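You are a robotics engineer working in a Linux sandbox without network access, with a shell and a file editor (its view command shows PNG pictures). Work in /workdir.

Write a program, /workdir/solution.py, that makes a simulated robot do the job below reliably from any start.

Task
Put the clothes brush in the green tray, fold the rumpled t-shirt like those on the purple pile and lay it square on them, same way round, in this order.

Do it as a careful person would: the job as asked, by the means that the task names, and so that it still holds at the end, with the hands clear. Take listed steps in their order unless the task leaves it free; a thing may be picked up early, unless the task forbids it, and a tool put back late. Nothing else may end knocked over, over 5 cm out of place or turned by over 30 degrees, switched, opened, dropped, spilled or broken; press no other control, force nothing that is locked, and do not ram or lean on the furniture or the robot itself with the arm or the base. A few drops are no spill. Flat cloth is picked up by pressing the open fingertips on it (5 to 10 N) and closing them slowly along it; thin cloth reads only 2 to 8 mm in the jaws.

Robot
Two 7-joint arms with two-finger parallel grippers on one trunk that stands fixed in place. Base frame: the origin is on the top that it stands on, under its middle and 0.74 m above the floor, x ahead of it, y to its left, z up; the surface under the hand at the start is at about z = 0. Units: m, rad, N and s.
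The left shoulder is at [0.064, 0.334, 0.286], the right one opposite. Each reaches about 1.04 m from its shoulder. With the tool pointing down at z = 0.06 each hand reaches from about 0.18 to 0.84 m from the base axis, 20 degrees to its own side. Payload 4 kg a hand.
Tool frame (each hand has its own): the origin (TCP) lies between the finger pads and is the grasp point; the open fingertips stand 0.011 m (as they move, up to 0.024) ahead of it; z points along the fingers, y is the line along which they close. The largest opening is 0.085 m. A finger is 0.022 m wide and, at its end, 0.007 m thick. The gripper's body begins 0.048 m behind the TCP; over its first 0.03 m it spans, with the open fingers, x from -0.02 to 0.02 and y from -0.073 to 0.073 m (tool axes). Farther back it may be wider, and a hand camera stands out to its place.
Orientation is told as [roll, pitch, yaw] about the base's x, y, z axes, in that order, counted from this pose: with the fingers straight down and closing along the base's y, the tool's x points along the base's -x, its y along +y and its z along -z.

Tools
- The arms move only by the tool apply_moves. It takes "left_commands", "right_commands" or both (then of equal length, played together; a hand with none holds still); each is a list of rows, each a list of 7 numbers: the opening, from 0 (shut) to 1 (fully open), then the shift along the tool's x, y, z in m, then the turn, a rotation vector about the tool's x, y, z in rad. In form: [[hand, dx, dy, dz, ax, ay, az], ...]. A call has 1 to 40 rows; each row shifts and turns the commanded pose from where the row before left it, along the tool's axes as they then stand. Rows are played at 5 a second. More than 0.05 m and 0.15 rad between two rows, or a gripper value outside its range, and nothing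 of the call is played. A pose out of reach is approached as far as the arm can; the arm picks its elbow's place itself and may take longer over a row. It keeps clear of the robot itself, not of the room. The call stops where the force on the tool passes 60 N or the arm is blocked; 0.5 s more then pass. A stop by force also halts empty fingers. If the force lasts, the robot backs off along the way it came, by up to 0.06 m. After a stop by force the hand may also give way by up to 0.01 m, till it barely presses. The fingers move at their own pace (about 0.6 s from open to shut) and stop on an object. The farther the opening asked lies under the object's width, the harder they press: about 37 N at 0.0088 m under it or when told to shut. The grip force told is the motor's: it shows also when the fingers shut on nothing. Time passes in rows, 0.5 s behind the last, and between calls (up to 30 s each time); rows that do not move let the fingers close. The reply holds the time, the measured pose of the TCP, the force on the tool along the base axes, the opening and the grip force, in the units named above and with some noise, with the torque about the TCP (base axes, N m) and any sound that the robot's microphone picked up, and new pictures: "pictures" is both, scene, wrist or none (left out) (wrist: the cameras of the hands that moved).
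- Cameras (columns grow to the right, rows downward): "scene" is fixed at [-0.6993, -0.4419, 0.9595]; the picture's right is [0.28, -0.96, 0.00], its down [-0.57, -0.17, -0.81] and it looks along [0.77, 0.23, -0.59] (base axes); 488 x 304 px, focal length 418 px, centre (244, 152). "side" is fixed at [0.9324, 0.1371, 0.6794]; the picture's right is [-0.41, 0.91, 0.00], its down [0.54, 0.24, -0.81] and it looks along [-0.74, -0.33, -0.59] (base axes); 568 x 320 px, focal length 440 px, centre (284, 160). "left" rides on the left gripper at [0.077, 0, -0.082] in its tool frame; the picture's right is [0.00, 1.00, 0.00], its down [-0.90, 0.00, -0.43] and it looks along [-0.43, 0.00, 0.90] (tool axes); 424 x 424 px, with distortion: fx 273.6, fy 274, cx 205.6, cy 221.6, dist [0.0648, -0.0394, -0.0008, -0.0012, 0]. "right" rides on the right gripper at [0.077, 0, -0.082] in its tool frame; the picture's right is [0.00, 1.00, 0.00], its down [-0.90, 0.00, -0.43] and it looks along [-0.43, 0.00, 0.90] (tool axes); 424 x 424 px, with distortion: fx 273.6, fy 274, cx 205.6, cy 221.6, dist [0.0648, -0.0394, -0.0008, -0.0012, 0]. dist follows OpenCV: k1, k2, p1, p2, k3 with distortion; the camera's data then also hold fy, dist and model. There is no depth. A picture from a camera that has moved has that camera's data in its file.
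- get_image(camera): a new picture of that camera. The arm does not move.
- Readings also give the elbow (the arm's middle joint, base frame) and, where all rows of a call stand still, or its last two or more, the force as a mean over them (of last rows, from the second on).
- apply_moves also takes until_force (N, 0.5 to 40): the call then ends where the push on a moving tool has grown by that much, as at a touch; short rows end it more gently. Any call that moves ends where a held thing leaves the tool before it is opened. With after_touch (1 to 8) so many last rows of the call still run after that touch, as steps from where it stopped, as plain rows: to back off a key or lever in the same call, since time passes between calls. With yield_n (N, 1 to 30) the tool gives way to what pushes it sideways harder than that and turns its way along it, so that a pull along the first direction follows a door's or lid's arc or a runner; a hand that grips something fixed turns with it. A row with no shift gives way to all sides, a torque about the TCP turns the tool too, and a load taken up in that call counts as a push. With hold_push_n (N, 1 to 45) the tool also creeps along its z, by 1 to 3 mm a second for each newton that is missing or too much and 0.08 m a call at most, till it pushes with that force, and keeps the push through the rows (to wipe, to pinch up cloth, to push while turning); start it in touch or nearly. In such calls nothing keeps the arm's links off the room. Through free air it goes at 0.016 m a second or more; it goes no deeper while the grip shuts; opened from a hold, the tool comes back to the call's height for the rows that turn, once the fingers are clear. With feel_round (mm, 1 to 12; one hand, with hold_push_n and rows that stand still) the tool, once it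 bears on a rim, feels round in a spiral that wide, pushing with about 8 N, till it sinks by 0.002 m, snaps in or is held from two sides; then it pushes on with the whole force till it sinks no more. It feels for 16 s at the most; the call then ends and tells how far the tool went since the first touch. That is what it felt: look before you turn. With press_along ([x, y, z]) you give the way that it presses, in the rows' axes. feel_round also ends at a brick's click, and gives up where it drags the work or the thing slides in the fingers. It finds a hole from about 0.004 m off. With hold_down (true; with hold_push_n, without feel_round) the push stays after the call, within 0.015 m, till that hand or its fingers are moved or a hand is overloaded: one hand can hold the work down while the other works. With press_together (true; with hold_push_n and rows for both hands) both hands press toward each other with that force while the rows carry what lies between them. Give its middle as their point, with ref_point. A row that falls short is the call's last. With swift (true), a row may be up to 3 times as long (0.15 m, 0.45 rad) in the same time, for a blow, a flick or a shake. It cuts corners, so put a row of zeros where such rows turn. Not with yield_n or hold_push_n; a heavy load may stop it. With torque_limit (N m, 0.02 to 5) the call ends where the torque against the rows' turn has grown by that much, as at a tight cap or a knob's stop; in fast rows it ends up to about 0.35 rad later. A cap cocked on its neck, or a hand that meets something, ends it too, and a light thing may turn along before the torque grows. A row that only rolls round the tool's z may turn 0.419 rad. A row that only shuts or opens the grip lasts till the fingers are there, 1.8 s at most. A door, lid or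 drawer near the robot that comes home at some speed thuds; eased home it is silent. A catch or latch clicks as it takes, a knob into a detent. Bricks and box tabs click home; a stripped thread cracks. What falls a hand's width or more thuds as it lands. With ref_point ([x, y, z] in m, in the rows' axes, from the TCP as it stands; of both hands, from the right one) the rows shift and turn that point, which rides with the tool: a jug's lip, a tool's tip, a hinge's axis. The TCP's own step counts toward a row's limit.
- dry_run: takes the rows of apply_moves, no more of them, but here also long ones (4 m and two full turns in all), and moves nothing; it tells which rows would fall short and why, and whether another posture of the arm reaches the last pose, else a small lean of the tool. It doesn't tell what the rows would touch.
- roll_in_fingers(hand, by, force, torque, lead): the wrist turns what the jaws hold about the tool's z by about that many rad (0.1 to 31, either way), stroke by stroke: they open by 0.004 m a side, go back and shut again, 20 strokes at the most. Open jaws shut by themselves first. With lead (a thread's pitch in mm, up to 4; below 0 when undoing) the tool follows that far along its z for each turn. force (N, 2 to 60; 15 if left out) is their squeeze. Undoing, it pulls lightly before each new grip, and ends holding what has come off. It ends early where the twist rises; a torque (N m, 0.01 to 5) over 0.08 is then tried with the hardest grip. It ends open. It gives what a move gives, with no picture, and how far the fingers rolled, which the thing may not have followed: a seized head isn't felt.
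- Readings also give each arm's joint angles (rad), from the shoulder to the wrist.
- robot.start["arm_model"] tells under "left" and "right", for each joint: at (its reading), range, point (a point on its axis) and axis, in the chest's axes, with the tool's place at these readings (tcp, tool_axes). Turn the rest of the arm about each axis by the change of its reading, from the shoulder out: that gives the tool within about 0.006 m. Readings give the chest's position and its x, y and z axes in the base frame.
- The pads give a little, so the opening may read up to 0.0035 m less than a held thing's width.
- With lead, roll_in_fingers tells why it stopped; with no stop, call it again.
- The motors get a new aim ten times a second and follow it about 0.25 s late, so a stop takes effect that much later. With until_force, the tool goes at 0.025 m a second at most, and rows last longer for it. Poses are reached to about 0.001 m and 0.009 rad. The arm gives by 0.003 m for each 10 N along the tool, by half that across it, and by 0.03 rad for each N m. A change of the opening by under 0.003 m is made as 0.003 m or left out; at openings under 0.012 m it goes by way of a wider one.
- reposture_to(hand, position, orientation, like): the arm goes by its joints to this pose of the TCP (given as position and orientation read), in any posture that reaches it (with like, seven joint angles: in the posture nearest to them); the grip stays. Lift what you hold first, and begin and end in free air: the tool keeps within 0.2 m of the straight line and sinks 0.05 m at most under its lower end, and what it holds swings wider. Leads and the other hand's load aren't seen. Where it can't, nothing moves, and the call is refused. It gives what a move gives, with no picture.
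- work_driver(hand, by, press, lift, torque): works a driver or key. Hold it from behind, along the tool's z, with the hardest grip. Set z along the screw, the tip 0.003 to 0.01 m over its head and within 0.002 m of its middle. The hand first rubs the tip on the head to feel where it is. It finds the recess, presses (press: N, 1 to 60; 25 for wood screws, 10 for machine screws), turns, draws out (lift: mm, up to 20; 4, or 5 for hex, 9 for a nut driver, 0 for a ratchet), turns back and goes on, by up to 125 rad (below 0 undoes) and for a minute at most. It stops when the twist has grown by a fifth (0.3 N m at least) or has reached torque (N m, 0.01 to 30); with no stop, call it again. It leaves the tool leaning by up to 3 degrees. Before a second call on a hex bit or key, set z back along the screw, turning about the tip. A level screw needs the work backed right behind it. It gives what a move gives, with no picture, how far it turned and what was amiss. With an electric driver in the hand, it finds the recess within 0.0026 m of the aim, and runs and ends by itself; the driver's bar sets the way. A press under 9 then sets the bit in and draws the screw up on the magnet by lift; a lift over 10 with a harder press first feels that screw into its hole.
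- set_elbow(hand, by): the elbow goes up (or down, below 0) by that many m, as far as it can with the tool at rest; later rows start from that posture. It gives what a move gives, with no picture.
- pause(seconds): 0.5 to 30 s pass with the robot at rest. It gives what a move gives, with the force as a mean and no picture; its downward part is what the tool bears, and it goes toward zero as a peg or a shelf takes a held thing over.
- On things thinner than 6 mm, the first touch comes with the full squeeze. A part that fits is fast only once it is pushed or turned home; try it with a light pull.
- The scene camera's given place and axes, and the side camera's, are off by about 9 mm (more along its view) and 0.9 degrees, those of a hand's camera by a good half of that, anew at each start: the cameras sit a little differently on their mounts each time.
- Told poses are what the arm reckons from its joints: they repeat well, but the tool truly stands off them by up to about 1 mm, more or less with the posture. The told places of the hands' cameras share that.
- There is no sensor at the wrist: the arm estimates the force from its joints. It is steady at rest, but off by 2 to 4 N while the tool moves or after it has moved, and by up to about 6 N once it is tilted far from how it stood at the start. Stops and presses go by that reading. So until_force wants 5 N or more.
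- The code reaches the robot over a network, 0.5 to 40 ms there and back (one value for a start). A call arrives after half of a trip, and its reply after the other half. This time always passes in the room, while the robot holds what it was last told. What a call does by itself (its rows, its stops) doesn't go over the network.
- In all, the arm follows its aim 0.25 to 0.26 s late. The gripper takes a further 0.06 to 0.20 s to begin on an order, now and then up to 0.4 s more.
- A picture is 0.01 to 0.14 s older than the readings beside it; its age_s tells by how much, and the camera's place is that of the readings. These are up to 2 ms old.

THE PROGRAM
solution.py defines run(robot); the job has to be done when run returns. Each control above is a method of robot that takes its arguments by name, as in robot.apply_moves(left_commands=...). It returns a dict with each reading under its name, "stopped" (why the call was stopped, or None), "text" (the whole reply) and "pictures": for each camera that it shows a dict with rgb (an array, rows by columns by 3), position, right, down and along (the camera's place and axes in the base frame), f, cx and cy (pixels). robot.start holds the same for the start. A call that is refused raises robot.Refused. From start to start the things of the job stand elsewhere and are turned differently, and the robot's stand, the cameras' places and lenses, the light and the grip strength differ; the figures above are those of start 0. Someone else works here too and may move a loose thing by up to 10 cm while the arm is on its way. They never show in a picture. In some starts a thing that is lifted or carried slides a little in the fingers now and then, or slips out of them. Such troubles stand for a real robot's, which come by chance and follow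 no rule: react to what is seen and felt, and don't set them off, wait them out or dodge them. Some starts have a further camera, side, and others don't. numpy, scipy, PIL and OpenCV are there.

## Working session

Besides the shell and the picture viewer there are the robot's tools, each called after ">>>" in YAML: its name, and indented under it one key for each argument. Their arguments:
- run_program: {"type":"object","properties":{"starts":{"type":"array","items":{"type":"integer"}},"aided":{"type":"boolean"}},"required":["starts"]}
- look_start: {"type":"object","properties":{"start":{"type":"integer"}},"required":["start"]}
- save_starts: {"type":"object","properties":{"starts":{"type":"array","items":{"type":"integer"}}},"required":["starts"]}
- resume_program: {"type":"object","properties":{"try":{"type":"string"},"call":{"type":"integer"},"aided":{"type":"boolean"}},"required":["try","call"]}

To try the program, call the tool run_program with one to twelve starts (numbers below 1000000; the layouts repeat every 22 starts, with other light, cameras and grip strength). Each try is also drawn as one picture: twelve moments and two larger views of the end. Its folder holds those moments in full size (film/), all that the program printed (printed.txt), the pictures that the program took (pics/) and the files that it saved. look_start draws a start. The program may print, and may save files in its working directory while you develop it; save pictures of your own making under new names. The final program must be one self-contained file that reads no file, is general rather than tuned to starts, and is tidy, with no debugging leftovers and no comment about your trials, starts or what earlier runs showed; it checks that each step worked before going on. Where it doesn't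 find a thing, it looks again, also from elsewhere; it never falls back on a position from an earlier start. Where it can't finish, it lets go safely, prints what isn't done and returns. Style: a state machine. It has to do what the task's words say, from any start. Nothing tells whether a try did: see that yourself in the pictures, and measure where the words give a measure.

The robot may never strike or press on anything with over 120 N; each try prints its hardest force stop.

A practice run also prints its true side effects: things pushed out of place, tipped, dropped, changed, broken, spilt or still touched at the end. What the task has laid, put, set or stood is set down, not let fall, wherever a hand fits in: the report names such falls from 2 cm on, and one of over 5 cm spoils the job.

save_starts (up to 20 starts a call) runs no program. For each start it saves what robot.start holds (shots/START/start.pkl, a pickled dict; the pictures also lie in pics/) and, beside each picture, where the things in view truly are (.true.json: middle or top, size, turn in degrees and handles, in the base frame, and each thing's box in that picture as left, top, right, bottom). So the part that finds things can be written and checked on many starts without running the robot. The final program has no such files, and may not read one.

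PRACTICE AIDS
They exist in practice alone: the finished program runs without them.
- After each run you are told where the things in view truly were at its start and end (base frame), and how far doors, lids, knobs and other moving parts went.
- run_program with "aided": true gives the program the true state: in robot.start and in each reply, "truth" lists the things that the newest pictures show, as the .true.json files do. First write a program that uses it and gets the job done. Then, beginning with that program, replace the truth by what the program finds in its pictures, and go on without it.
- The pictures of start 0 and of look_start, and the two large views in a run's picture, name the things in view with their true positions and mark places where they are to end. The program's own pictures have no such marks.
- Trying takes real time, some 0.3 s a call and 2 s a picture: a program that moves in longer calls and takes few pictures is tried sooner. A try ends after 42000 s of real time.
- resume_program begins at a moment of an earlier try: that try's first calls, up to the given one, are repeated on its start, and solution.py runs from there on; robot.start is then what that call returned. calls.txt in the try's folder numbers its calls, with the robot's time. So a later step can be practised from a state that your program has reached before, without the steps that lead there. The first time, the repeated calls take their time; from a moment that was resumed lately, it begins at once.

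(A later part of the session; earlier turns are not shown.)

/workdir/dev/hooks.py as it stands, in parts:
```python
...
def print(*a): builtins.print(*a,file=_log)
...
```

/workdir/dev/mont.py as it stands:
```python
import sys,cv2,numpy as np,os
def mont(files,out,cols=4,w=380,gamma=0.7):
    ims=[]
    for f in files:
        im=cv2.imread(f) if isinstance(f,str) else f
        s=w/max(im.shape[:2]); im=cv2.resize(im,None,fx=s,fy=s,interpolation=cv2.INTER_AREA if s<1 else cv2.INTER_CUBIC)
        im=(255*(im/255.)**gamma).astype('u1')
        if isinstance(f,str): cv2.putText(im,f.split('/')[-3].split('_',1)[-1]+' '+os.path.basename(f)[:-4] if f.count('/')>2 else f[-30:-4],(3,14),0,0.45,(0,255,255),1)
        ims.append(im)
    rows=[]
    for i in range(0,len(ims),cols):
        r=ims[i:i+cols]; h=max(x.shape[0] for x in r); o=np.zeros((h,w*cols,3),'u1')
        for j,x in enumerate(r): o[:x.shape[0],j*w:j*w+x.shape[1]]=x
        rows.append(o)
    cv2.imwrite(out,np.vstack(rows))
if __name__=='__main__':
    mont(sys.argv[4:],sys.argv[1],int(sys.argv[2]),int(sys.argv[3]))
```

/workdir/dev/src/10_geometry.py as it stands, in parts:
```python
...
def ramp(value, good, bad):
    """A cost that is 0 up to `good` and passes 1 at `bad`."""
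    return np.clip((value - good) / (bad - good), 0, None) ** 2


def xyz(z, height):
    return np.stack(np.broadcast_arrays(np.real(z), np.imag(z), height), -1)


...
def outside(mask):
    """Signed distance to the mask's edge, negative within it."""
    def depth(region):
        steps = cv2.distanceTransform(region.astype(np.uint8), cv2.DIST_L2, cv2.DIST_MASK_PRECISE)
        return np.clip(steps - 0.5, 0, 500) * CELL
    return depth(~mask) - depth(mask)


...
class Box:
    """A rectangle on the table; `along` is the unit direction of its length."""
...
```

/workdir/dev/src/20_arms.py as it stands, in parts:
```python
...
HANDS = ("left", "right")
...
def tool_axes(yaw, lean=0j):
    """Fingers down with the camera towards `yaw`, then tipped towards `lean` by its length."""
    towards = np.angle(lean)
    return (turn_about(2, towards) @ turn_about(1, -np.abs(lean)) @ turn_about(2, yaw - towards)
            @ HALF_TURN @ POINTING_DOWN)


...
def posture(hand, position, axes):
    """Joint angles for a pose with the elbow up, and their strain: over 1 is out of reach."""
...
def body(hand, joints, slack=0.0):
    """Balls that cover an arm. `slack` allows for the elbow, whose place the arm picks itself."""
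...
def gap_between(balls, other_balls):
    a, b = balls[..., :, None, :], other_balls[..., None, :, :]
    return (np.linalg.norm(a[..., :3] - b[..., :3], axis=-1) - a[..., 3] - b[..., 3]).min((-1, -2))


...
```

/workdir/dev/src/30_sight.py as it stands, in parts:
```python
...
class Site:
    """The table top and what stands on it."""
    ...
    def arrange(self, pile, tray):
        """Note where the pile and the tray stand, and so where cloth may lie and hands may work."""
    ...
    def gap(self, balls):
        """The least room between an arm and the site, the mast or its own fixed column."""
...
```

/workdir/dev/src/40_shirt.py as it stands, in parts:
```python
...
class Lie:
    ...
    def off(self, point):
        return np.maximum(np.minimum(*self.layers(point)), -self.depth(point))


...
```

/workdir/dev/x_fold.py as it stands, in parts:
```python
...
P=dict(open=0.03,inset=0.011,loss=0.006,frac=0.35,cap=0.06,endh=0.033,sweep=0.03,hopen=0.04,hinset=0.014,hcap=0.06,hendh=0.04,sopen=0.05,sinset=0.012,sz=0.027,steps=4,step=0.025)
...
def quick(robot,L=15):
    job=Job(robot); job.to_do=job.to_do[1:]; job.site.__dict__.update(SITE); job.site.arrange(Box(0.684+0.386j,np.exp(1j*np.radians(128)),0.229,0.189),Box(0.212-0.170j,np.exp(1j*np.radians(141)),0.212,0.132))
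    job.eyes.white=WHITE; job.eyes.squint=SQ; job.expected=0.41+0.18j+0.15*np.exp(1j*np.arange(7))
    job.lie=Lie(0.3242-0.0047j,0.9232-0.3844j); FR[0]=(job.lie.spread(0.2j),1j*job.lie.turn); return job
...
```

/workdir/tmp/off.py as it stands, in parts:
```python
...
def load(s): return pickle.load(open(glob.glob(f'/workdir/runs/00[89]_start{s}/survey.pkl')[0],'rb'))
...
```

```bash
cd /workdir; ls -ld --time-style=full-iso runs/01[34]*/solution.py runs/01[34]*/log.txt | cut -c30-; for r in 013 014; do grep -vE "repost|squint" runs/${r}_start81/log.txt | sed -E 's/ dq\[[^]]*\]//g' | cut -c1-130 | grep -vE "w8[45]|n1 |n2 " | tail -12; done; cat > dev/ff.py <<'E'
import sys,glob,cv2; sys.path.insert(0,'/workdir/dev')
from mont import mont
import numpy as np
rows=[]
for r in sys.argv[3:]:
    R=sorted(glob.glob(f'/workdir/runs/{r}*/r_*.png')); rows.append(R[-2:-1]+sorted(glob.glob(f'/workdir/runs/{r}*/f_{sys.argv[2]}_*.png'))+R[-1:])
n=max(map(len,rows))
mont([cv2.imread(r[k]) if k<len(r) else np.zeros((400,400,3),'u1') for r in rows for k in range(n)],'/workdir/tmp/a.png',int(sys.argv[1]),1400//int(sys.argv[1]),1)
E
python3 dev/ff.py 4 side 013 014
```

```text
5 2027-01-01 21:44:55.921539818 +0000 runs/013_start81/log.txt
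4 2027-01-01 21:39:42.755325494 +0000 runs/013_start81/solution.py
6 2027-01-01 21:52:31.807858556 +0000 runs/014_start81/log.txt
4 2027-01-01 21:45:37.323845741 +0000 runs/014_start81/solution.py
  pile (0.684,0.386) 128 tray (0.212,-0.170)
shirt area 0.0721 box 0.434 x 0.184 print 0.0000 views 1 (0.409,0.180)
strip 0.434 x 0.184
shirt area 0.0367 box 0.248 x 0.185 print 0.0000 views 1 (0.456,0.283)
packet 0.248 x 0.185
  plan right (0.416,0.186) -> (0.753,0.298) yaw 2.76 lean 0.00 cost 0.21
   t355.8 +1.8 r12 n6 r [0.416 0.187 0.028] F[-1 -1 7] w39.8  
   t358.4 +2.6 r34 n5 r [0.415 0.186 0.029] F[1 1 5] w2.7  
   t360.8 +2.4 r31 n9 r [0.467 0.318 0.170] F[-1 0 -0] w2.7  
   t363.1 +2.3 r25 n8 r [0.481 0.355 0.362] F[-1 0 -0] w2.7  
   t367.1 +4.0 r42 n17 r [0.602 0.490 0.361] F[-3 -0 0] w2.7  
   t368.7 +1.6 r18 n5 r [0.602 0.490 0.361] F[-3 0 -0] w2.7  
   t370.6 +1.9 r25 n6 r [0.652 0.426 0.249] F[-2 1 0] w2.7  
   t372.4 +1.8 r27 n6 r [0.717 0.343 0.150] F[-1 1 0] w2.7  
   t373.6 +1.2 r14 n3 r [0.751 0.301 0.102] F[-3 1 0] w2.7  
```

View /workdir/tmp/a.png

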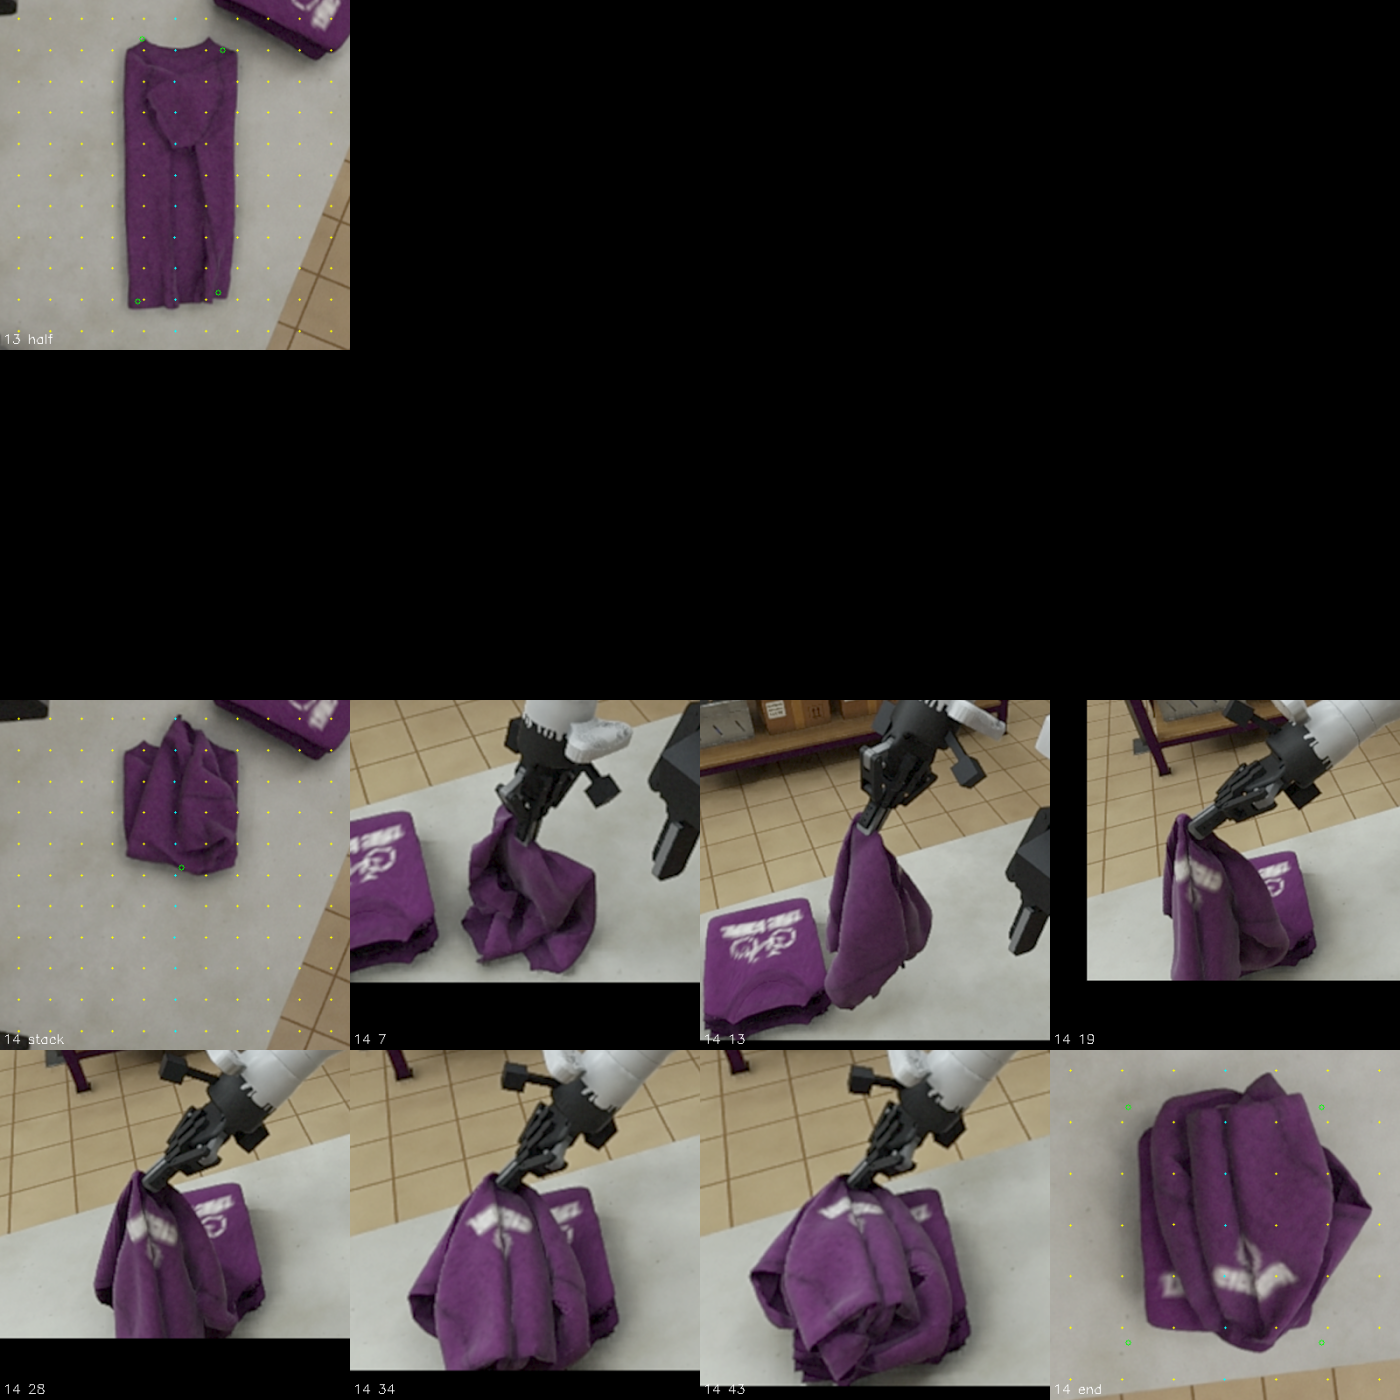

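```bash
cd /workdir
cat > tmp/t_reach.py <<'E'
exec(open('/workdir/tmp/off.py').read())
SP=pickle.load(open('/workdir/tmp/sites_plain.pkl','rb'))
def mksite(L):
    S=SP[L]; s=Site(); s.surface=S['surface']; s.obstacles=[(outside(S['furniture']),0.13)]; s.arrange(Box(*S['pile'],0.229,0.189),Box(*S['tray'],0.212,0.132)); return s
if __name__=='__main__':
  g=np.arange(-8,9)*0.17; LE=(g[:,None]+1j*g).ravel(); LE=LE[np.abs(LE)<1.35]
  def opts(site,h,p,z,cl):
    yaw=(np.angle(cl)+np.pi/2+np.array([0,np.pi]))[:,None]+0*LE.real; le=LE+0*yaw; yaw,le=yaw.ravel(),le.ravel()
    q,st=posture(h,xyz(p,z),tool_axes(yaw,le)); b=body(h,q,0.02); gp=site.gap(b[:,:-2]) if 0 else site.gap(b); c=st+ramp(gp,0.015,0.0)+0.5*np.abs(le)**2; k=np.argsort(c)[:120]; return c[k],b[k],le[k]
  for L in range(22):
    site=mksite(L); P=site.pile; out=[]
    for name,a,z in(('Clow',0.095,0.105),('Fhigh',-0.10,0.30),('Flow',-0.10,0.105),('Chigh',0.10,0.30)):
        best=[]
        for sg in(1,-1):
            o=[opts(site,h,P.centre+P.along*(a+0.07j*sg*k),z,P.along) for h,k in zip(HANDS,(1,-1))]
            gp=gap_between(o[0][1][:,None],o[1][1][None]); c=o[0][0][:,None]+o[1][0]+ramp(gp,0.04,0.01); i,j=np.unravel_index(c.argmin(),c.shape); best.append((c.min(),sg,gp[i,j],abs(o[0][2][i]),abs(o[1][2][j])))
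        out.append('%s %.1f/%.1f g%.0f l%.1f,%.1f'%(name,best[0][0],best[1][0],1e3*min(best)[2],*min(best)[3:]))
    print(L,np.round(P.centre,2),'%.0f'%np.degrees(np.angle(P.along)),' | '.join(out))
E
python3 tmp/t_reach.py
```

```text
0 (0.28-0.52j) -16 Clow 0.2/1.9 g40 l0.6,0.0 | Fhigh 0.1/2.4 g41 l0.5,0.0 | Flow 0.1/2.6 g46 l0.4,0.2 | Chigh 0.3/2.3 g60 l0.8,0.0
1 (0.24-0.01j) 27 Clow 0.1/0.1 g78 l0.4,0.0 | Fhigh 0.1/0.1 g42 l0.2,0.2 | Flow 0.2/0.1 g40 l0.5,0.0 | Chigh 0.1/0.1 g37 l0.2,0.2
2 (0.22-0.04j) -121 Clow 0.1/0.1 g37 l0.2,0.3 | Fhigh 0.0/0.1 g45 l0.2,0.2 | Flow 0.0/0.1 g49 l0.2,0.2 | Chigh 0.0/0.1 g43 l0.2,0.0
3 (0.22+0.09j) 157 Clow 0.1/0.2 g42 l0.0,0.5 | Fhigh 0.1/0.1 g37 l0.2,0.2 | Flow 0.1/0.1 g39 l0.3,0.2 | Chigh 0.1/0.1 g50 l0.2,0.3
4 (0.67+0.39j) 115 Clow 8.1/0.4 g79 l0.0,0.9 | Fhigh 2.0/0.3 g53 l0.4,0.7 | Flow 2.0/0.2 g38 l0.2,0.6 | Chigh 8.5/0.5 g78 l0.2,1.0
5 (0.55+0.42j) 132 Clow 2.9/0.2 g56 l0.0,0.6 | Fhigh 2.2/0.2 g56 l0.0,0.6 | Flow 2.6/0.1 g42 l0.2,0.4 | Chigh 2.7/0.3 g71 l0.0,0.8
6 (0.26-0.05j) -130 Clow 0.0/0.1 g60 l0.2,0.2 | Fhigh 0.1/0.1 g40 l0.2,0.2 | Flow 0.0/0.1 g44 l0.2,0.2 | Chigh 0.0/0.1 g47 l0.2,0.2
7 (0.22-0.04j) -152 Clow 0.2/0.2 g44 l0.5,0.0 | Fhigh 0.1/0.1 g37 l0.2,0.2 | Flow 0.1/0.1 g50 l0.2,0.3 | Chigh 0.0/0.1 g42 l0.2,0.2
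8 (0.54+0.42j) 105 Clow 2.4/0.3 g56 l0.0,0.8 | Fhigh 0.5/0.1 g46 l0.2,0.5 | Flow 0.5/0.1 g44 l0.2,0.4 | Chigh 1.9/0.4 g67 l0.0,0.9
9 (0.58+0.37j) 142 Clow 2.6/0.1 g41 l0.0,0.5 | Fhigh 2.4/0.2 g47 l0.2,0.6 | Flow 2.0/0.1 g41 l0.0,0.5 | Chigh 2.2/0.2 g58 l0.0,0.6
10 (0.18-0.54j) 14 Clow 0.1/2.8 g44 l0.5,0.0 | Fhigh 0.5/2.5 g35 l1.0,0.2 | Flow 0.4/2.7 g33 l0.7,0.0 | Chigh 0.2/3.0 g42 l0.5,0.2
11 (0.25-0.11j) -151 Clow 0.1/0.1 g43 l0.3,0.2 | Fhigh 0.1/0.1 g38 l0.2,0.2 | Flow 0.1/0.1 g38 l0.2,0.3 | Chigh 0.1/0.1 g66 l0.2,0.3
12 (0.27-0.04j) -162 Clow 0.1/0.1 g39 l0.3,0.2 | Fhigh 0.2/0.1 g41 l0.3,0.2 | Flow 0.1/0.1 g85 l0.3,0.0 | Chigh 0.1/0.1 g39 l0.2,0.3
13 (0.22-0.06j) -128 Clow 0.2/0.1 g42 l0.2,0.4 | Fhigh 0.1/0.1 g58 l0.2,0.2 | Flow 0.0/0.1 g53 l0.2,0.2 | Chigh 0.0/0.1 g64 l0.2,0.2
14 (0.52+0.39j) 116 Clow 1.3/0.2 g48 l0.2,0.5 | Fhigh 0.5/0.1 g35 l0.2,0.4 | Flow 0.4/0.1 g37 l0.2,0.2 | Chigh 1.1/0.3 g49 l0.0,0.7
15 (0.69+0.39j) 128 Clow 9.1/0.3 g70 l0.0,0.8 | Fhigh 6.2/0.5 g44 l0.5,0.9 | Flow 5.7/0.2 g40 l0.2,0.6 | Chigh 9.2/0.4 g75 l0.2,0.9
16 (0.23-0.54j) 11 Clow 0.1/2.9 g44 l0.5,0.0 | Fhigh 0.4/2.7 g41 l0.9,0.0 | Flow 0.2/3.2 g41 l0.6,0.0 | Chigh 0.2/4.2 g38 l0.6,0.2
17 (0.56+0.41j) 168 Clow 1.1/0.1 g46 l0.2,0.4 | Fhigh 2.6/0.4 g60 l0.2,0.9 | Flow 2.8/0.2 g54 l0.0,0.6 | Chigh 1.5/0.1 g48 l0.0,0.5
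18 (0.27-0.41j) -33 Clow 0.1/0.3 g36 l0.4,0.2 | Fhigh 0.8/1.5 g46 l0.5,0.9 | Flow 0.9/1.1 g44 l0.2,1.0 | Chigh 0.2/0.5 g43 l0.6,0.2
19 (0.22+0.03j) -23 Clow 0.1/0.1 g44 l0.3,0.2 | Fhigh 0.1/0.1 g37 l0.2,0.2 | Flow 0.2/0.3 g84 l0.3,0.5 | Chigh 0.1/0.1 g37 l0.2,0.2
20 (0.22-0.49j) 4 Clow 0.1/1.7 g43 l0.3,0.2 | Fhigh 0.7/3.5 g31 l1.0,0.2 | Flow 0.9/4.0 g21 l0.8,0.2 | Chigh 0.1/2.2 g47 l0.5,0.0
21 (0.51+0.49j) 141 Clow 6.7/0.2 g63 l0.0,0.7 | Fhigh 5.2/0.3 g71 l0.0,0.7 | Flow 5.0/0.2 g57 l0.0,0.6 | Chigh 6.9/0.4 g81 l0.0,0.9
```

```bash
cd /workdir; wc -l dev/src/*.py; cat dev/src/10_geometry.py dev/src/20_arms.py
```

```text
  167 dev/src/10_geometry.py
  279 dev/src/20_arms.py
  293 dev/src/30_sight.py
  163 dev/src/40_shirt.py
  289 dev/src/50_plans.py
  402 dev/src/60_job.py
 1593 total
"""Put the clothes brush in the green tray, then fold the t-shirt and lay it on its pile.

Points and directions on the table are complex numbers, x + iy in the base frame.
The job itself is the state machine `Job` at the end of this file.
"""
from dataclasses import dataclass, replace

import cv2
import numpy as np
from scipy import ndimage
from scipy.spatial.transform import Rotation, Slerp


class Setback(Exception):
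    """A step did not work out; the job lets go, looks again and carries on."""


# ----------------------------------------------------------------------------- plane geometry

CELL = 0.004
CORNER = -0.5 - 1.1j
GRID = CORNER + CELL * (np.arange(400)[:, None] + 1j * np.arange(550))


def unit(z):
    return z / np.maximum(np.abs(z), 1e-9)


def dot(a, b):
    return (np.conj(a) * b).real


def cross(a, b):
    """Positive where b points to the left of a."""
    return (np.conj(a) * b).imag


def mirror(z, point, along):
    return point + along ** 2 * np.conj(z - point)


def off_segment(z, a, b):
    share = np.clip(dot(b - a, z - a) / np.maximum(np.abs(b - a) ** 2, 1e-9), 0, 1)
    return np.abs(z - a - share * (b - a))


def ramp(value, good, bad):
    """A cost that is 0 up to `good` and passes 1 at `bad`."""
    return np.clip((value - good) / (bad - good), 0, None) ** 2


def xyz(z, height):
    return np.stack(np.broadcast_arrays(np.real(z), np.imag(z), height), -1)


def flat(position):
    return position[..., 0] + 1j * position[..., 1]


def cell(z):
    index = (np.asarray(z) - CORNER) / CELL + (0.5 + 0.5j)
    return (np.clip(index.real, 0, GRID.shape[0] - 1).astype(int),
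            np.clip(index.imag, 0, GRID.shape[1] - 1).astype(int))


def at(field, z):
    return field[cell(z)]


def between_cells(field, z):
    index = (z - CORNER) / CELL
    return ndimage.map_coordinates(field, [index.real, index.imag], order=1, mode="nearest")


def outside(mask):
    """Signed distance to the mask's edge, negative within it."""
    def depth(region):
        steps = cv2.distanceTransform(region.astype(np.uint8), cv2.DIST_L2, cv2.DIST_MASK_PRECISE)
        return np.clip(steps - 0.5, 0, 500) * CELL
    return depth(~mask) - depth(mask)


def drawn(polygon):
    """The cells whose centres lie in the polygon."""
    index = (polygon - CORNER) / CELL
    low = np.maximum(np.floor([index.real.min(), index.imag.min()]), 0).astype(int)
    high = np.maximum(np.ceil([index.real.max(), index.imag.max()]) + 1, 0).astype(int)
    window = slice(low[0], high[0]), slice(low[1], high[1])
    spokes = polygon[:, None, None] - GRID[window]
    mask = np.zeros(GRID.shape, bool)
    mask[window] = np.abs(np.angle(np.roll(spokes, -1, 0) * np.conj(spokes)).sum(0)) > np.pi
    return mask


def opened(mask, radius):
    return outside(outside(mask) < -radius) < radius


def closed(mask, radius):
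    return ~opened(~mask, radius)


def area(mask):
    return mask.sum() * CELL ** 2


def patches(mask, least):
    """The connected parts of a mask that have at least this area, largest first."""
    labels, _ = ndimage.label(mask)
    sizes = np.bincount(labels.ravel())[1:] * CELL ** 2
    return [labels == k + 1 for k in np.argsort(-sizes) if sizes[k] >= least]


def border(mask):
    contours, _ = cv2.findContours(mask.astype(np.uint8), cv2.RETR_EXTERNAL, cv2.CHAIN_APPROX_NONE)
    contour = max(contours, key=len)[:, 0]
    return GRID[contour[:, 1], contour[:, 0]]


def hull(points):
    """The convex hull, anticlockwise."""
    return points[cv2.convexHull(np.float32(xyz(points, 0)[:, :2]), returnPoints=False)[:, 0]]


def spaced(polygon, count):
    """So many points, evenly spread round a closed polygon."""
    ring = np.append(polygon, polygon[0])
    way = np.append(0, np.cumsum(np.abs(np.diff(ring))))
    return np.interp(np.arange(count) * way[-1] / count, way, ring)


@dataclass
class Box:
    """A rectangle on the table; `along` is the unit direction of its length."""
    centre: complex
    along: complex
    length: float
    width: float

    @classmethod
    def around(cls, mask):
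        centre, size, degrees = cv2.minAreaRect(np.float32(xyz(GRID[mask], 0)[:, :2]))
        along = np.exp(1j * np.radians(degrees + (0 if size[0] > size[1] else 90)))
        return cls(complex(*centre), along, max(size) + CELL / 2, min(size) + CELL / 2)

    def corners(self, margin=0.0):
        ends, sides = np.array([1, 1, -1, -1]), np.array([-1j, 1j, 1j, -1j])
        return self.centre + self.along * (ends * (self.length / 2 + margin) + sides * (self.width / 2 + margin))

    def mask(self, margin=0.0):
        return drawn(self.corners(margin))


def minimise(cost, guesses, spread, keep=6, rounds=16, trials=48):
    """Refine the best guesses (rows of parameters) by a shrinking random search."""
    rng = np.random.default_rng(0)
    best = guesses[np.argsort(cost(guesses))[:keep]]
    for scale in np.geomspace(1, 0.06, rounds):
        steps = rng.normal(size=(len(best), trials, len(spread))) * scale * np.asarray(spread)
        steps[:, 0] = 0
        tried = best[:, None] + steps
        costs = cost(tried.reshape(-1, len(spread))).reshape(len(best), trials)
        best = tried[np.arange(len(best)), costs.argmin(1)]
    costs = costs.min(1)
    return best[costs.argmin()], costs.min()


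# ----------------------------------------------------------------------------- the arms

HANDS = ("left", "right")
OTHER = {"left": "right", "right": "left"}
BASE = {"left": 0.06 + 0.33j, "right": 0.06 - 0.33j}
JOINT_SIGNS = {"left": np.array([-1, 1, 1, 1, 1, 1, 1]), "right": np.array([1, 1, -1, 1, -1, 1, -1])}
SHOULDER_HEIGHT, UPPER_ARM, FOREARM, WRIST_TO_TCP = 0.2857, 0.4208, 0.3143, 0.3095
FULL_OPENING = 0.085
CAMERA_IN_TOOL = np.array([0.077, 0, -0.082])
CAMERA_PITCH = 0.446
HALF_TURN = np.diag([-1.0, -1, 1])
POINTING_DOWN = np.diag([-1.0, 1, -1])
# Balls that cover the wrist, the gripper and its camera (tool frame), and the mast: x, y, z, radius.
HAND_BALLS = np.array([[0, 0, -0.24, 0.048], [0, 0, -0.17, 0.048], [0, 0, -0.11, 0.045],
                       [0, 0.04, -0.06, 0.03], [0, -0.04, -0.06, 0.03], [0.075, 0, -0.098, 0.033],
                       [0, 0.025, 0.005, 0.014], [0, -0.025, 0.005, 0.014]])
MAST_BALLS = np.linspace([0, 0, 0.02, 0.052], [-0.15, 0, 0.9, 0.035], 14)


def turn_about(axis, angle):
    """Rotation matrices about x (0), y (1) or z (2)."""
    matrix = np.zeros(np.shape(angle) + (3, 3))
    i, j = (axis + 1) % 3, (axis + 2) % 3
    matrix[..., axis, axis] = 1
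    matrix[..., i, i] = matrix[..., j, j] = np.cos(angle)
    matrix[..., j, i] = np.sin(angle)
    matrix[..., i, j] = -np.sin(angle)
    return matrix


def tool_axes(yaw, lean=0j):
    """Fingers down with the camera towards `yaw`, then tipped towards `lean` by its length."""
    towards = np.angle(lean)
    return (turn_about(2, towards) @ turn_about(1, -np.abs(lean)) @ turn_about(2, yaw - towards)
            @ HALF_TURN @ POINTING_DOWN)


def angles_between(axes, other_axes):
    return np.arccos(np.clip(((axes * other_axes).sum((-1, -2)) - 1) / 2, -1, 1))


def forward(hand, joints):
    """Elbow, wrist, TCP and tool axes at these joint angles."""
    q = np.moveaxis(joints, -1, 0)
    axes = turn_about(2, q[0]) @ turn_about(1, q[1])
    elbow = xyz(BASE[hand], SHOULDER_HEIGHT) + UPPER_ARM * axes[..., 2]
    axes = axes @ turn_about(2, q[2]) @ turn_about(1, q[3])
    wrist = elbow + FOREARM * axes[..., 2]
    axes = axes @ turn_about(2, q[4]) @ turn_about(1, q[5]) @ turn_about(2, q[6]) @ HALF_TURN
    return elbow, wrist, wrist + WRIST_TO_TCP * axes[..., 2], axes


def posture(hand, position, axes):
    """Joint angles for a pose with the elbow up, and their strain: over 1 is out of reach."""
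    wrist = position - WRIST_TO_TCP * axes[..., 2] - xyz(BASE[hand], SHOULDER_HEIGHT)
    reach = np.linalg.norm(wrist, axis=-1)
    swing = np.angle(flat(wrist))
    bend = np.arccos(np.clip((reach ** 2 - UPPER_ARM ** 2 - FOREARM ** 2) / (2 * UPPER_ARM * FOREARM), -1, 1))
    lift = (np.arctan2(np.abs(flat(wrist)), wrist[..., 2])
            - np.arctan2(FOREARM * np.sin(bend), UPPER_ARM + FOREARM * np.cos(bend)))
    rest = turn_about(1, -lift - bend) @ turn_about(2, -swing) @ axes @ HALF_TURN
    twist = np.arctan2(rest[..., 1, 2], rest[..., 0, 2])
    nod = np.arccos(np.clip(rest[..., 2, 2], -1, 1))
    roll = np.arctan2(rest[..., 2, 1], -rest[..., 2, 0])
    strain = (ramp(reach, 0.70, 0.729) + ramp(reach, 0.29, 0.255) + ramp(np.abs(flat(wrist)), 0.1, 0.04)
              + ramp(np.abs(swing), 1.9, 2.6) + ramp(np.abs(twist), 1.0, 2.0) + ramp(nod, 1.78, 1.98)
              + ramp(nod, 0.45, 0.15) + ramp(np.abs(roll), 1.9, 2.7) + ramp(lift, -0.15, -0.6))
    return np.stack([swing, lift, 0 * swing, bend, twist, nod, roll], -1), strain


def lean_table():
    """The outward lean of the tool that an arm needs, by distance and height in centimetres."""
    distance, height, lean = np.meshgrid(np.arange(56) / 50, np.arange(41) / 50, np.linspace(-0.9, 1.5, 41),
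                                         indexing="ij")
    _, strain = posture("left", xyz(BASE["left"] + distance, height), tool_axes(0.0, lean + 0j))
    best = lean[0, 0][(lean ** 2 + 2 * strain).argmin(-1)]
    return ndimage.gaussian_filter(best, 0.8, mode="nearest")


LEAN_TABLE = lean_table()


def easy_lean(hand, point, height):
    outward = point - BASE[hand]
    return unit(outward) * ndimage.map_coordinates(LEAN_TABLE, [np.abs(outward) * 50, height * 50], order=1,
                                                   mode="nearest")


def track_poses(hand, track, yaw, lean):
    """Poses along a track (rows of x, y, z, turn) that begins with this yaw and lean."""
    way = np.append(0, np.cumsum(np.linalg.norm(np.diff(track[:, :3], axis=0), axis=1)))
    kept = np.clip(1 - way / 0.1, 0, 1)
    lean = kept * lean + (1 - kept) * easy_lean(hand, flat(track), track[:, 2])
    return track[:, :3], tool_axes(yaw + track[:, 3] - track[0, 3], lean)


def through(keys, steps=6):
    """Rows that run evenly from each key row to the next."""
    keys = np.array(keys, float)
    return np.vstack([keys[:1]] + [np.linspace(a, b, steps + 1)[1:] for a, b in zip(keys[:-1], keys[1:])])


def body(hand, joints, slack=0.0):
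    """Balls that cover an arm. `slack` allows for the elbow, whose place the arm picks itself."""
    elbow, wrist, tcp, axes = forward(hand, joints)
    shoulder = xyz(BASE[hand], SHOULDER_HEIGHT) + 0 * elbow
    play = slack * np.sin(joints[..., 3] / 2)
    links = [(shoulder * [1, 1, share], 0.05) for share in (0.1, 0.4, 0.7, 1)]
    links += [(shoulder + share * (elbow - shoulder), 0.052 + share * play) for share in (0.2, 0.4, 0.6, 0.8, 1)]
    links += [(wrist + share * (elbow - wrist), 0.05 + share * play) for share in (0.75, 0.5, 0.25, 0)]
    links += [(tcp + axes @ ball[:3], ball[3]) for ball in HAND_BALLS]
    return np.stack([np.concatenate([centre, (radius + 0 * play)[..., None]], -1) for centre, radius in links], -2)


def gap_between(balls, other_balls):
    a, b = balls[..., :, None, :], other_balls[..., None, :, :]
    return (np.linalg.norm(a[..., :3] - b[..., :3], axis=-1) - a[..., 3] - b[..., 3]).min((-1, -2))


def parked(hand):
    """A pose above the arm's own base, off to its side."""
    outward = np.exp(1j * np.sign(BASE[hand].imag))
    return xyz(BASE[hand] + 0.3 * outward, 0.46), tool_axes(np.angle(outward), 0.35 * outward)


class Arms:
    """Plays paths of absolute poses, and keeps the arms off each other and off the site."""

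    ELBOW_SLACK = 0.04

    def __init__(self, robot, site):
        self.robot, self.site, self.reply = robot, site, robot.start
        self.pose = {hand: self.measured(hand) for hand in HANDS}
        self.opening = {hand: self.width(hand) for hand in HANDS}

    def measured(self, hand):
        axes = Rotation.from_euler("xyz", self.reply[hand + "_orientation"]).as_matrix() @ POINTING_DOWN
        return np.array(self.reply[hand + "_position"]), axes

    def joints(self, hand):
        return np.array(self.reply[hand + "_joint angles"]) * JOINT_SIGNS[hand]

    def width(self, hand):
        return self.reply[hand + "_grip_width"]

    def holds(self, hand):
        """Whether the fingers were told to shut and have something between them."""
        return self.opening[hand] < 0.027 and self.width(hand) > self.opening[hand] + 0.001

    def play(self, paths, opening=None, **options):
        """Follow {hand: (positions, axes)} with {hand: a width, or one for each row}; tell why it stopped."""
        count = len(next(iter(paths.values()))[0])
        for first in range(0, count, 40):
            commands = {}
            for hand, (positions, axes) in paths.items():
                widths = np.broadcast_to((opening or {}).get(hand, self.opening[hand]), count)
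                rows = commands[hand + "_commands"] = []
                for k in range(first, min(first + 40, count)):
                    position, frame = self.pose[hand]
                    rows.append([min(float(widths[k]) / FULL_OPENING, 1.0),
                                 *(frame.T @ (positions[k] - position)).tolist(),
                                 *Rotation.from_matrix(frame.T @ axes[k]).as_rotvec().tolist()])
                    self.pose[hand], self.opening[hand] = (positions[k], axes[k]), widths[k]
            missed = self.send(commands, options)
            if self.reply["stopped"]:
                return self.reply["stopped"]
            if missed > 0.025:
                return "a pose was out of reach"
        return None

    def send(self, commands, options):
        """Make one call, and return how far the hands ended from their aims."""
        try:
            self.reply = self.robot.apply_moves(**commands, **options)
        except self.robot.Refused as refusal:
            self.pose = {hand: self.measured(hand) for hand in HANDS}
            raise Setback(f"a move was refused ({refusal})") from refusal
        return self.note_misses()

    def note_misses(self):
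        worst = 0.0
        for hand in HANDS:
            position, axes = self.measured(hand)
            missed = np.linalg.norm(position - self.pose[hand][0])
            if missed > 0.008 or angles_between(axes, self.pose[hand][1]) > 0.04 or self.reply["stopped"]:
                self.pose[hand] = position, axes
            worst = max(worst, missed)
        return worst

    def follow(self, paths, opening=None, **options):
        """Like play, but a stop is a setback."""
        stopped = self.play(paths, opening, **options)
        if stopped:
            raise Setback(stopped)

    def straight(self, shifts, step=0.04, rows=1):
        """Paths that shift the hands by {hand: vector} without turning them."""
        rows = int(max([rows] + [np.ceil(np.linalg.norm(shift) / step) for shift in shifts.values()]))
        return {hand: (self.pose[hand][0] + np.arange(1, rows + 1)[:, None] / rows * np.asarray(shift),
                       [self.pose[hand][1]] * rows) for hand, shift in shifts.items()}

    def set_fingers(self, hands, width):
        self.follow(self.straight(dict.fromkeys(hands, np.zeros(3))), dict.fromkeys(hands, width))

    def trace(self, tracks, step, **options):
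        """Run along {hand: track} from where the hands are, by at most `step` a row."""
        swift = step > 0.045
        poses, effort = {}, 1e-6
        for hand, track in tracks.items():
            position, axes = self.pose[hand]
            lean = unit(flat(axes[:, 2])) * np.arccos(np.clip(-axes[2, 2], -1, 1))
            upright = tool_axes(0.0, lean).T @ axes
            track = np.vstack([np.append(position, track[0, 3]), track[1:]])
            positions, axes = poses[hand] = track_poses(hand, track, np.arctan2(upright[0, 1], upright[0, 0]), lean)
            effort = np.maximum(effort, np.maximum(np.linalg.norm(np.diff(positions, axis=0), axis=1) / step,
                                                   angles_between(axes[1:], axes[:-1]) / (0.25 if swift else 0.135)))
        effort = np.append(0, np.cumsum(effort))
        moments = np.linspace(0, effort[-1], int(np.ceil(effort[-1])) + 1)[1:]
        self.follow({hand: (np.stack([np.interp(moments, effort, column) for column in positions.T], -1),
                            Slerp(effort, Rotation.from_matrix(axes))(moments).as_matrix())
                     for hand, (positions, axes) in poses.items()}, swift=swift, **options)

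    def rise(self, hands, height=0.2):
        """Take the hands straight up to this height."""
        low = [hand for hand in hands if self.pose[hand][0][2] < height - 0.01]
        if low:
            self.trace({hand: through([[*self.pose[hand][0], 0], [*self.pose[hand][0][:2], height, 0]])
                        for hand in low}, 0.07)

    def travel(self, goals, opening=FULL_OPENING):
        """Go through free air to {hand: (position, axes)}; a hand without a goal parks. Empty hands open."""
        rests = {hand: posture(hand, *parked(hand))[0] for hand in HANDS}
        ends = {hand: posture(hand, *goals[hand])[0] if hand in goals else rests[hand] for hand in HANDS}
        routes = []
        for first, second in OTHER.items():
            last = [(second, ends[second]), (first, ends[first])]
            routes += [last, [(first, rests[first])] + last, [(first, rests[first]), (second, rests[second])] + last]
        room, route = max(((self.room_on_the_way(route), route) for route in routes),
                          key=lambda entry: min(entry[0], 0.03) - 0.002 * len(entry[1]))
        if room < 0:
            raise Setback("there is no free way for the arms")
        for hand, joints in route:
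            self.swing(hand, joints)
        exact = {hand: ([position], [axes]) for hand, (position, axes) in goals.items()}
        if exact:
            self.follow(exact, {hand: opening for hand in goals if not self.holds(hand)})

    def room_on_the_way(self, route):
        """The least room that the arms have if their joints move evenly, one arm at a time."""
        joints, room = {hand: self.joints(hand) for hand in HANDS}, np.inf
        for hand, end in route:
            path, joints[hand] = np.linspace(joints[hand], end, 16), end
            balls = body(hand, path)
            gaps = np.min([gap_between(balls, body(OTHER[hand], joints[OTHER[hand]])), self.site.gap(balls),
                           forward(hand, path)[2][:, 2] - 0.07], 0)
            room = min(room, gaps[1:].min() - min(gaps[0] - 0.005, 0))
        return room

    def swing(self, hand, end):
        """Take one arm to a posture by its joints, in legs that are nearly straight."""
        start = self.joints(hand)
        if np.abs(end - start).max() < 0.05:
            return
        way = forward(hand, np.linspace(start, end, 9))[2]
        bow = np.linalg.norm(way - np.linspace(way[0], way[-1], 9), axis=1).max()
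        for joints in np.linspace(start, end, int(np.sqrt(bow / 0.14)) + 2)[1:]:
            position, axes = forward(hand, joints)[2:]
            try:
                self.reply = self.robot.reposture_to(
                    hand=hand, position=position.tolist(), like=(joints * JOINT_SIGNS[hand]).tolist(),
                    orientation=Rotation.from_matrix(axes @ POINTING_DOWN.T).as_euler("xyz").tolist())
            except self.robot.Refused:
                steps = int(np.abs(joints - self.joints(hand)).sum() / 0.1) + 2
                self.follow({hand: forward(hand, np.linspace(self.joints(hand), joints, steps)[1:])[2:]}, swift=True)
                continue
            self.pose[hand] = position, axes
            if self.note_misses() > 0.025 or self.reply["stopped"]:
                raise Setback(self.reply["stopped"] or "a posture was not reached")
```

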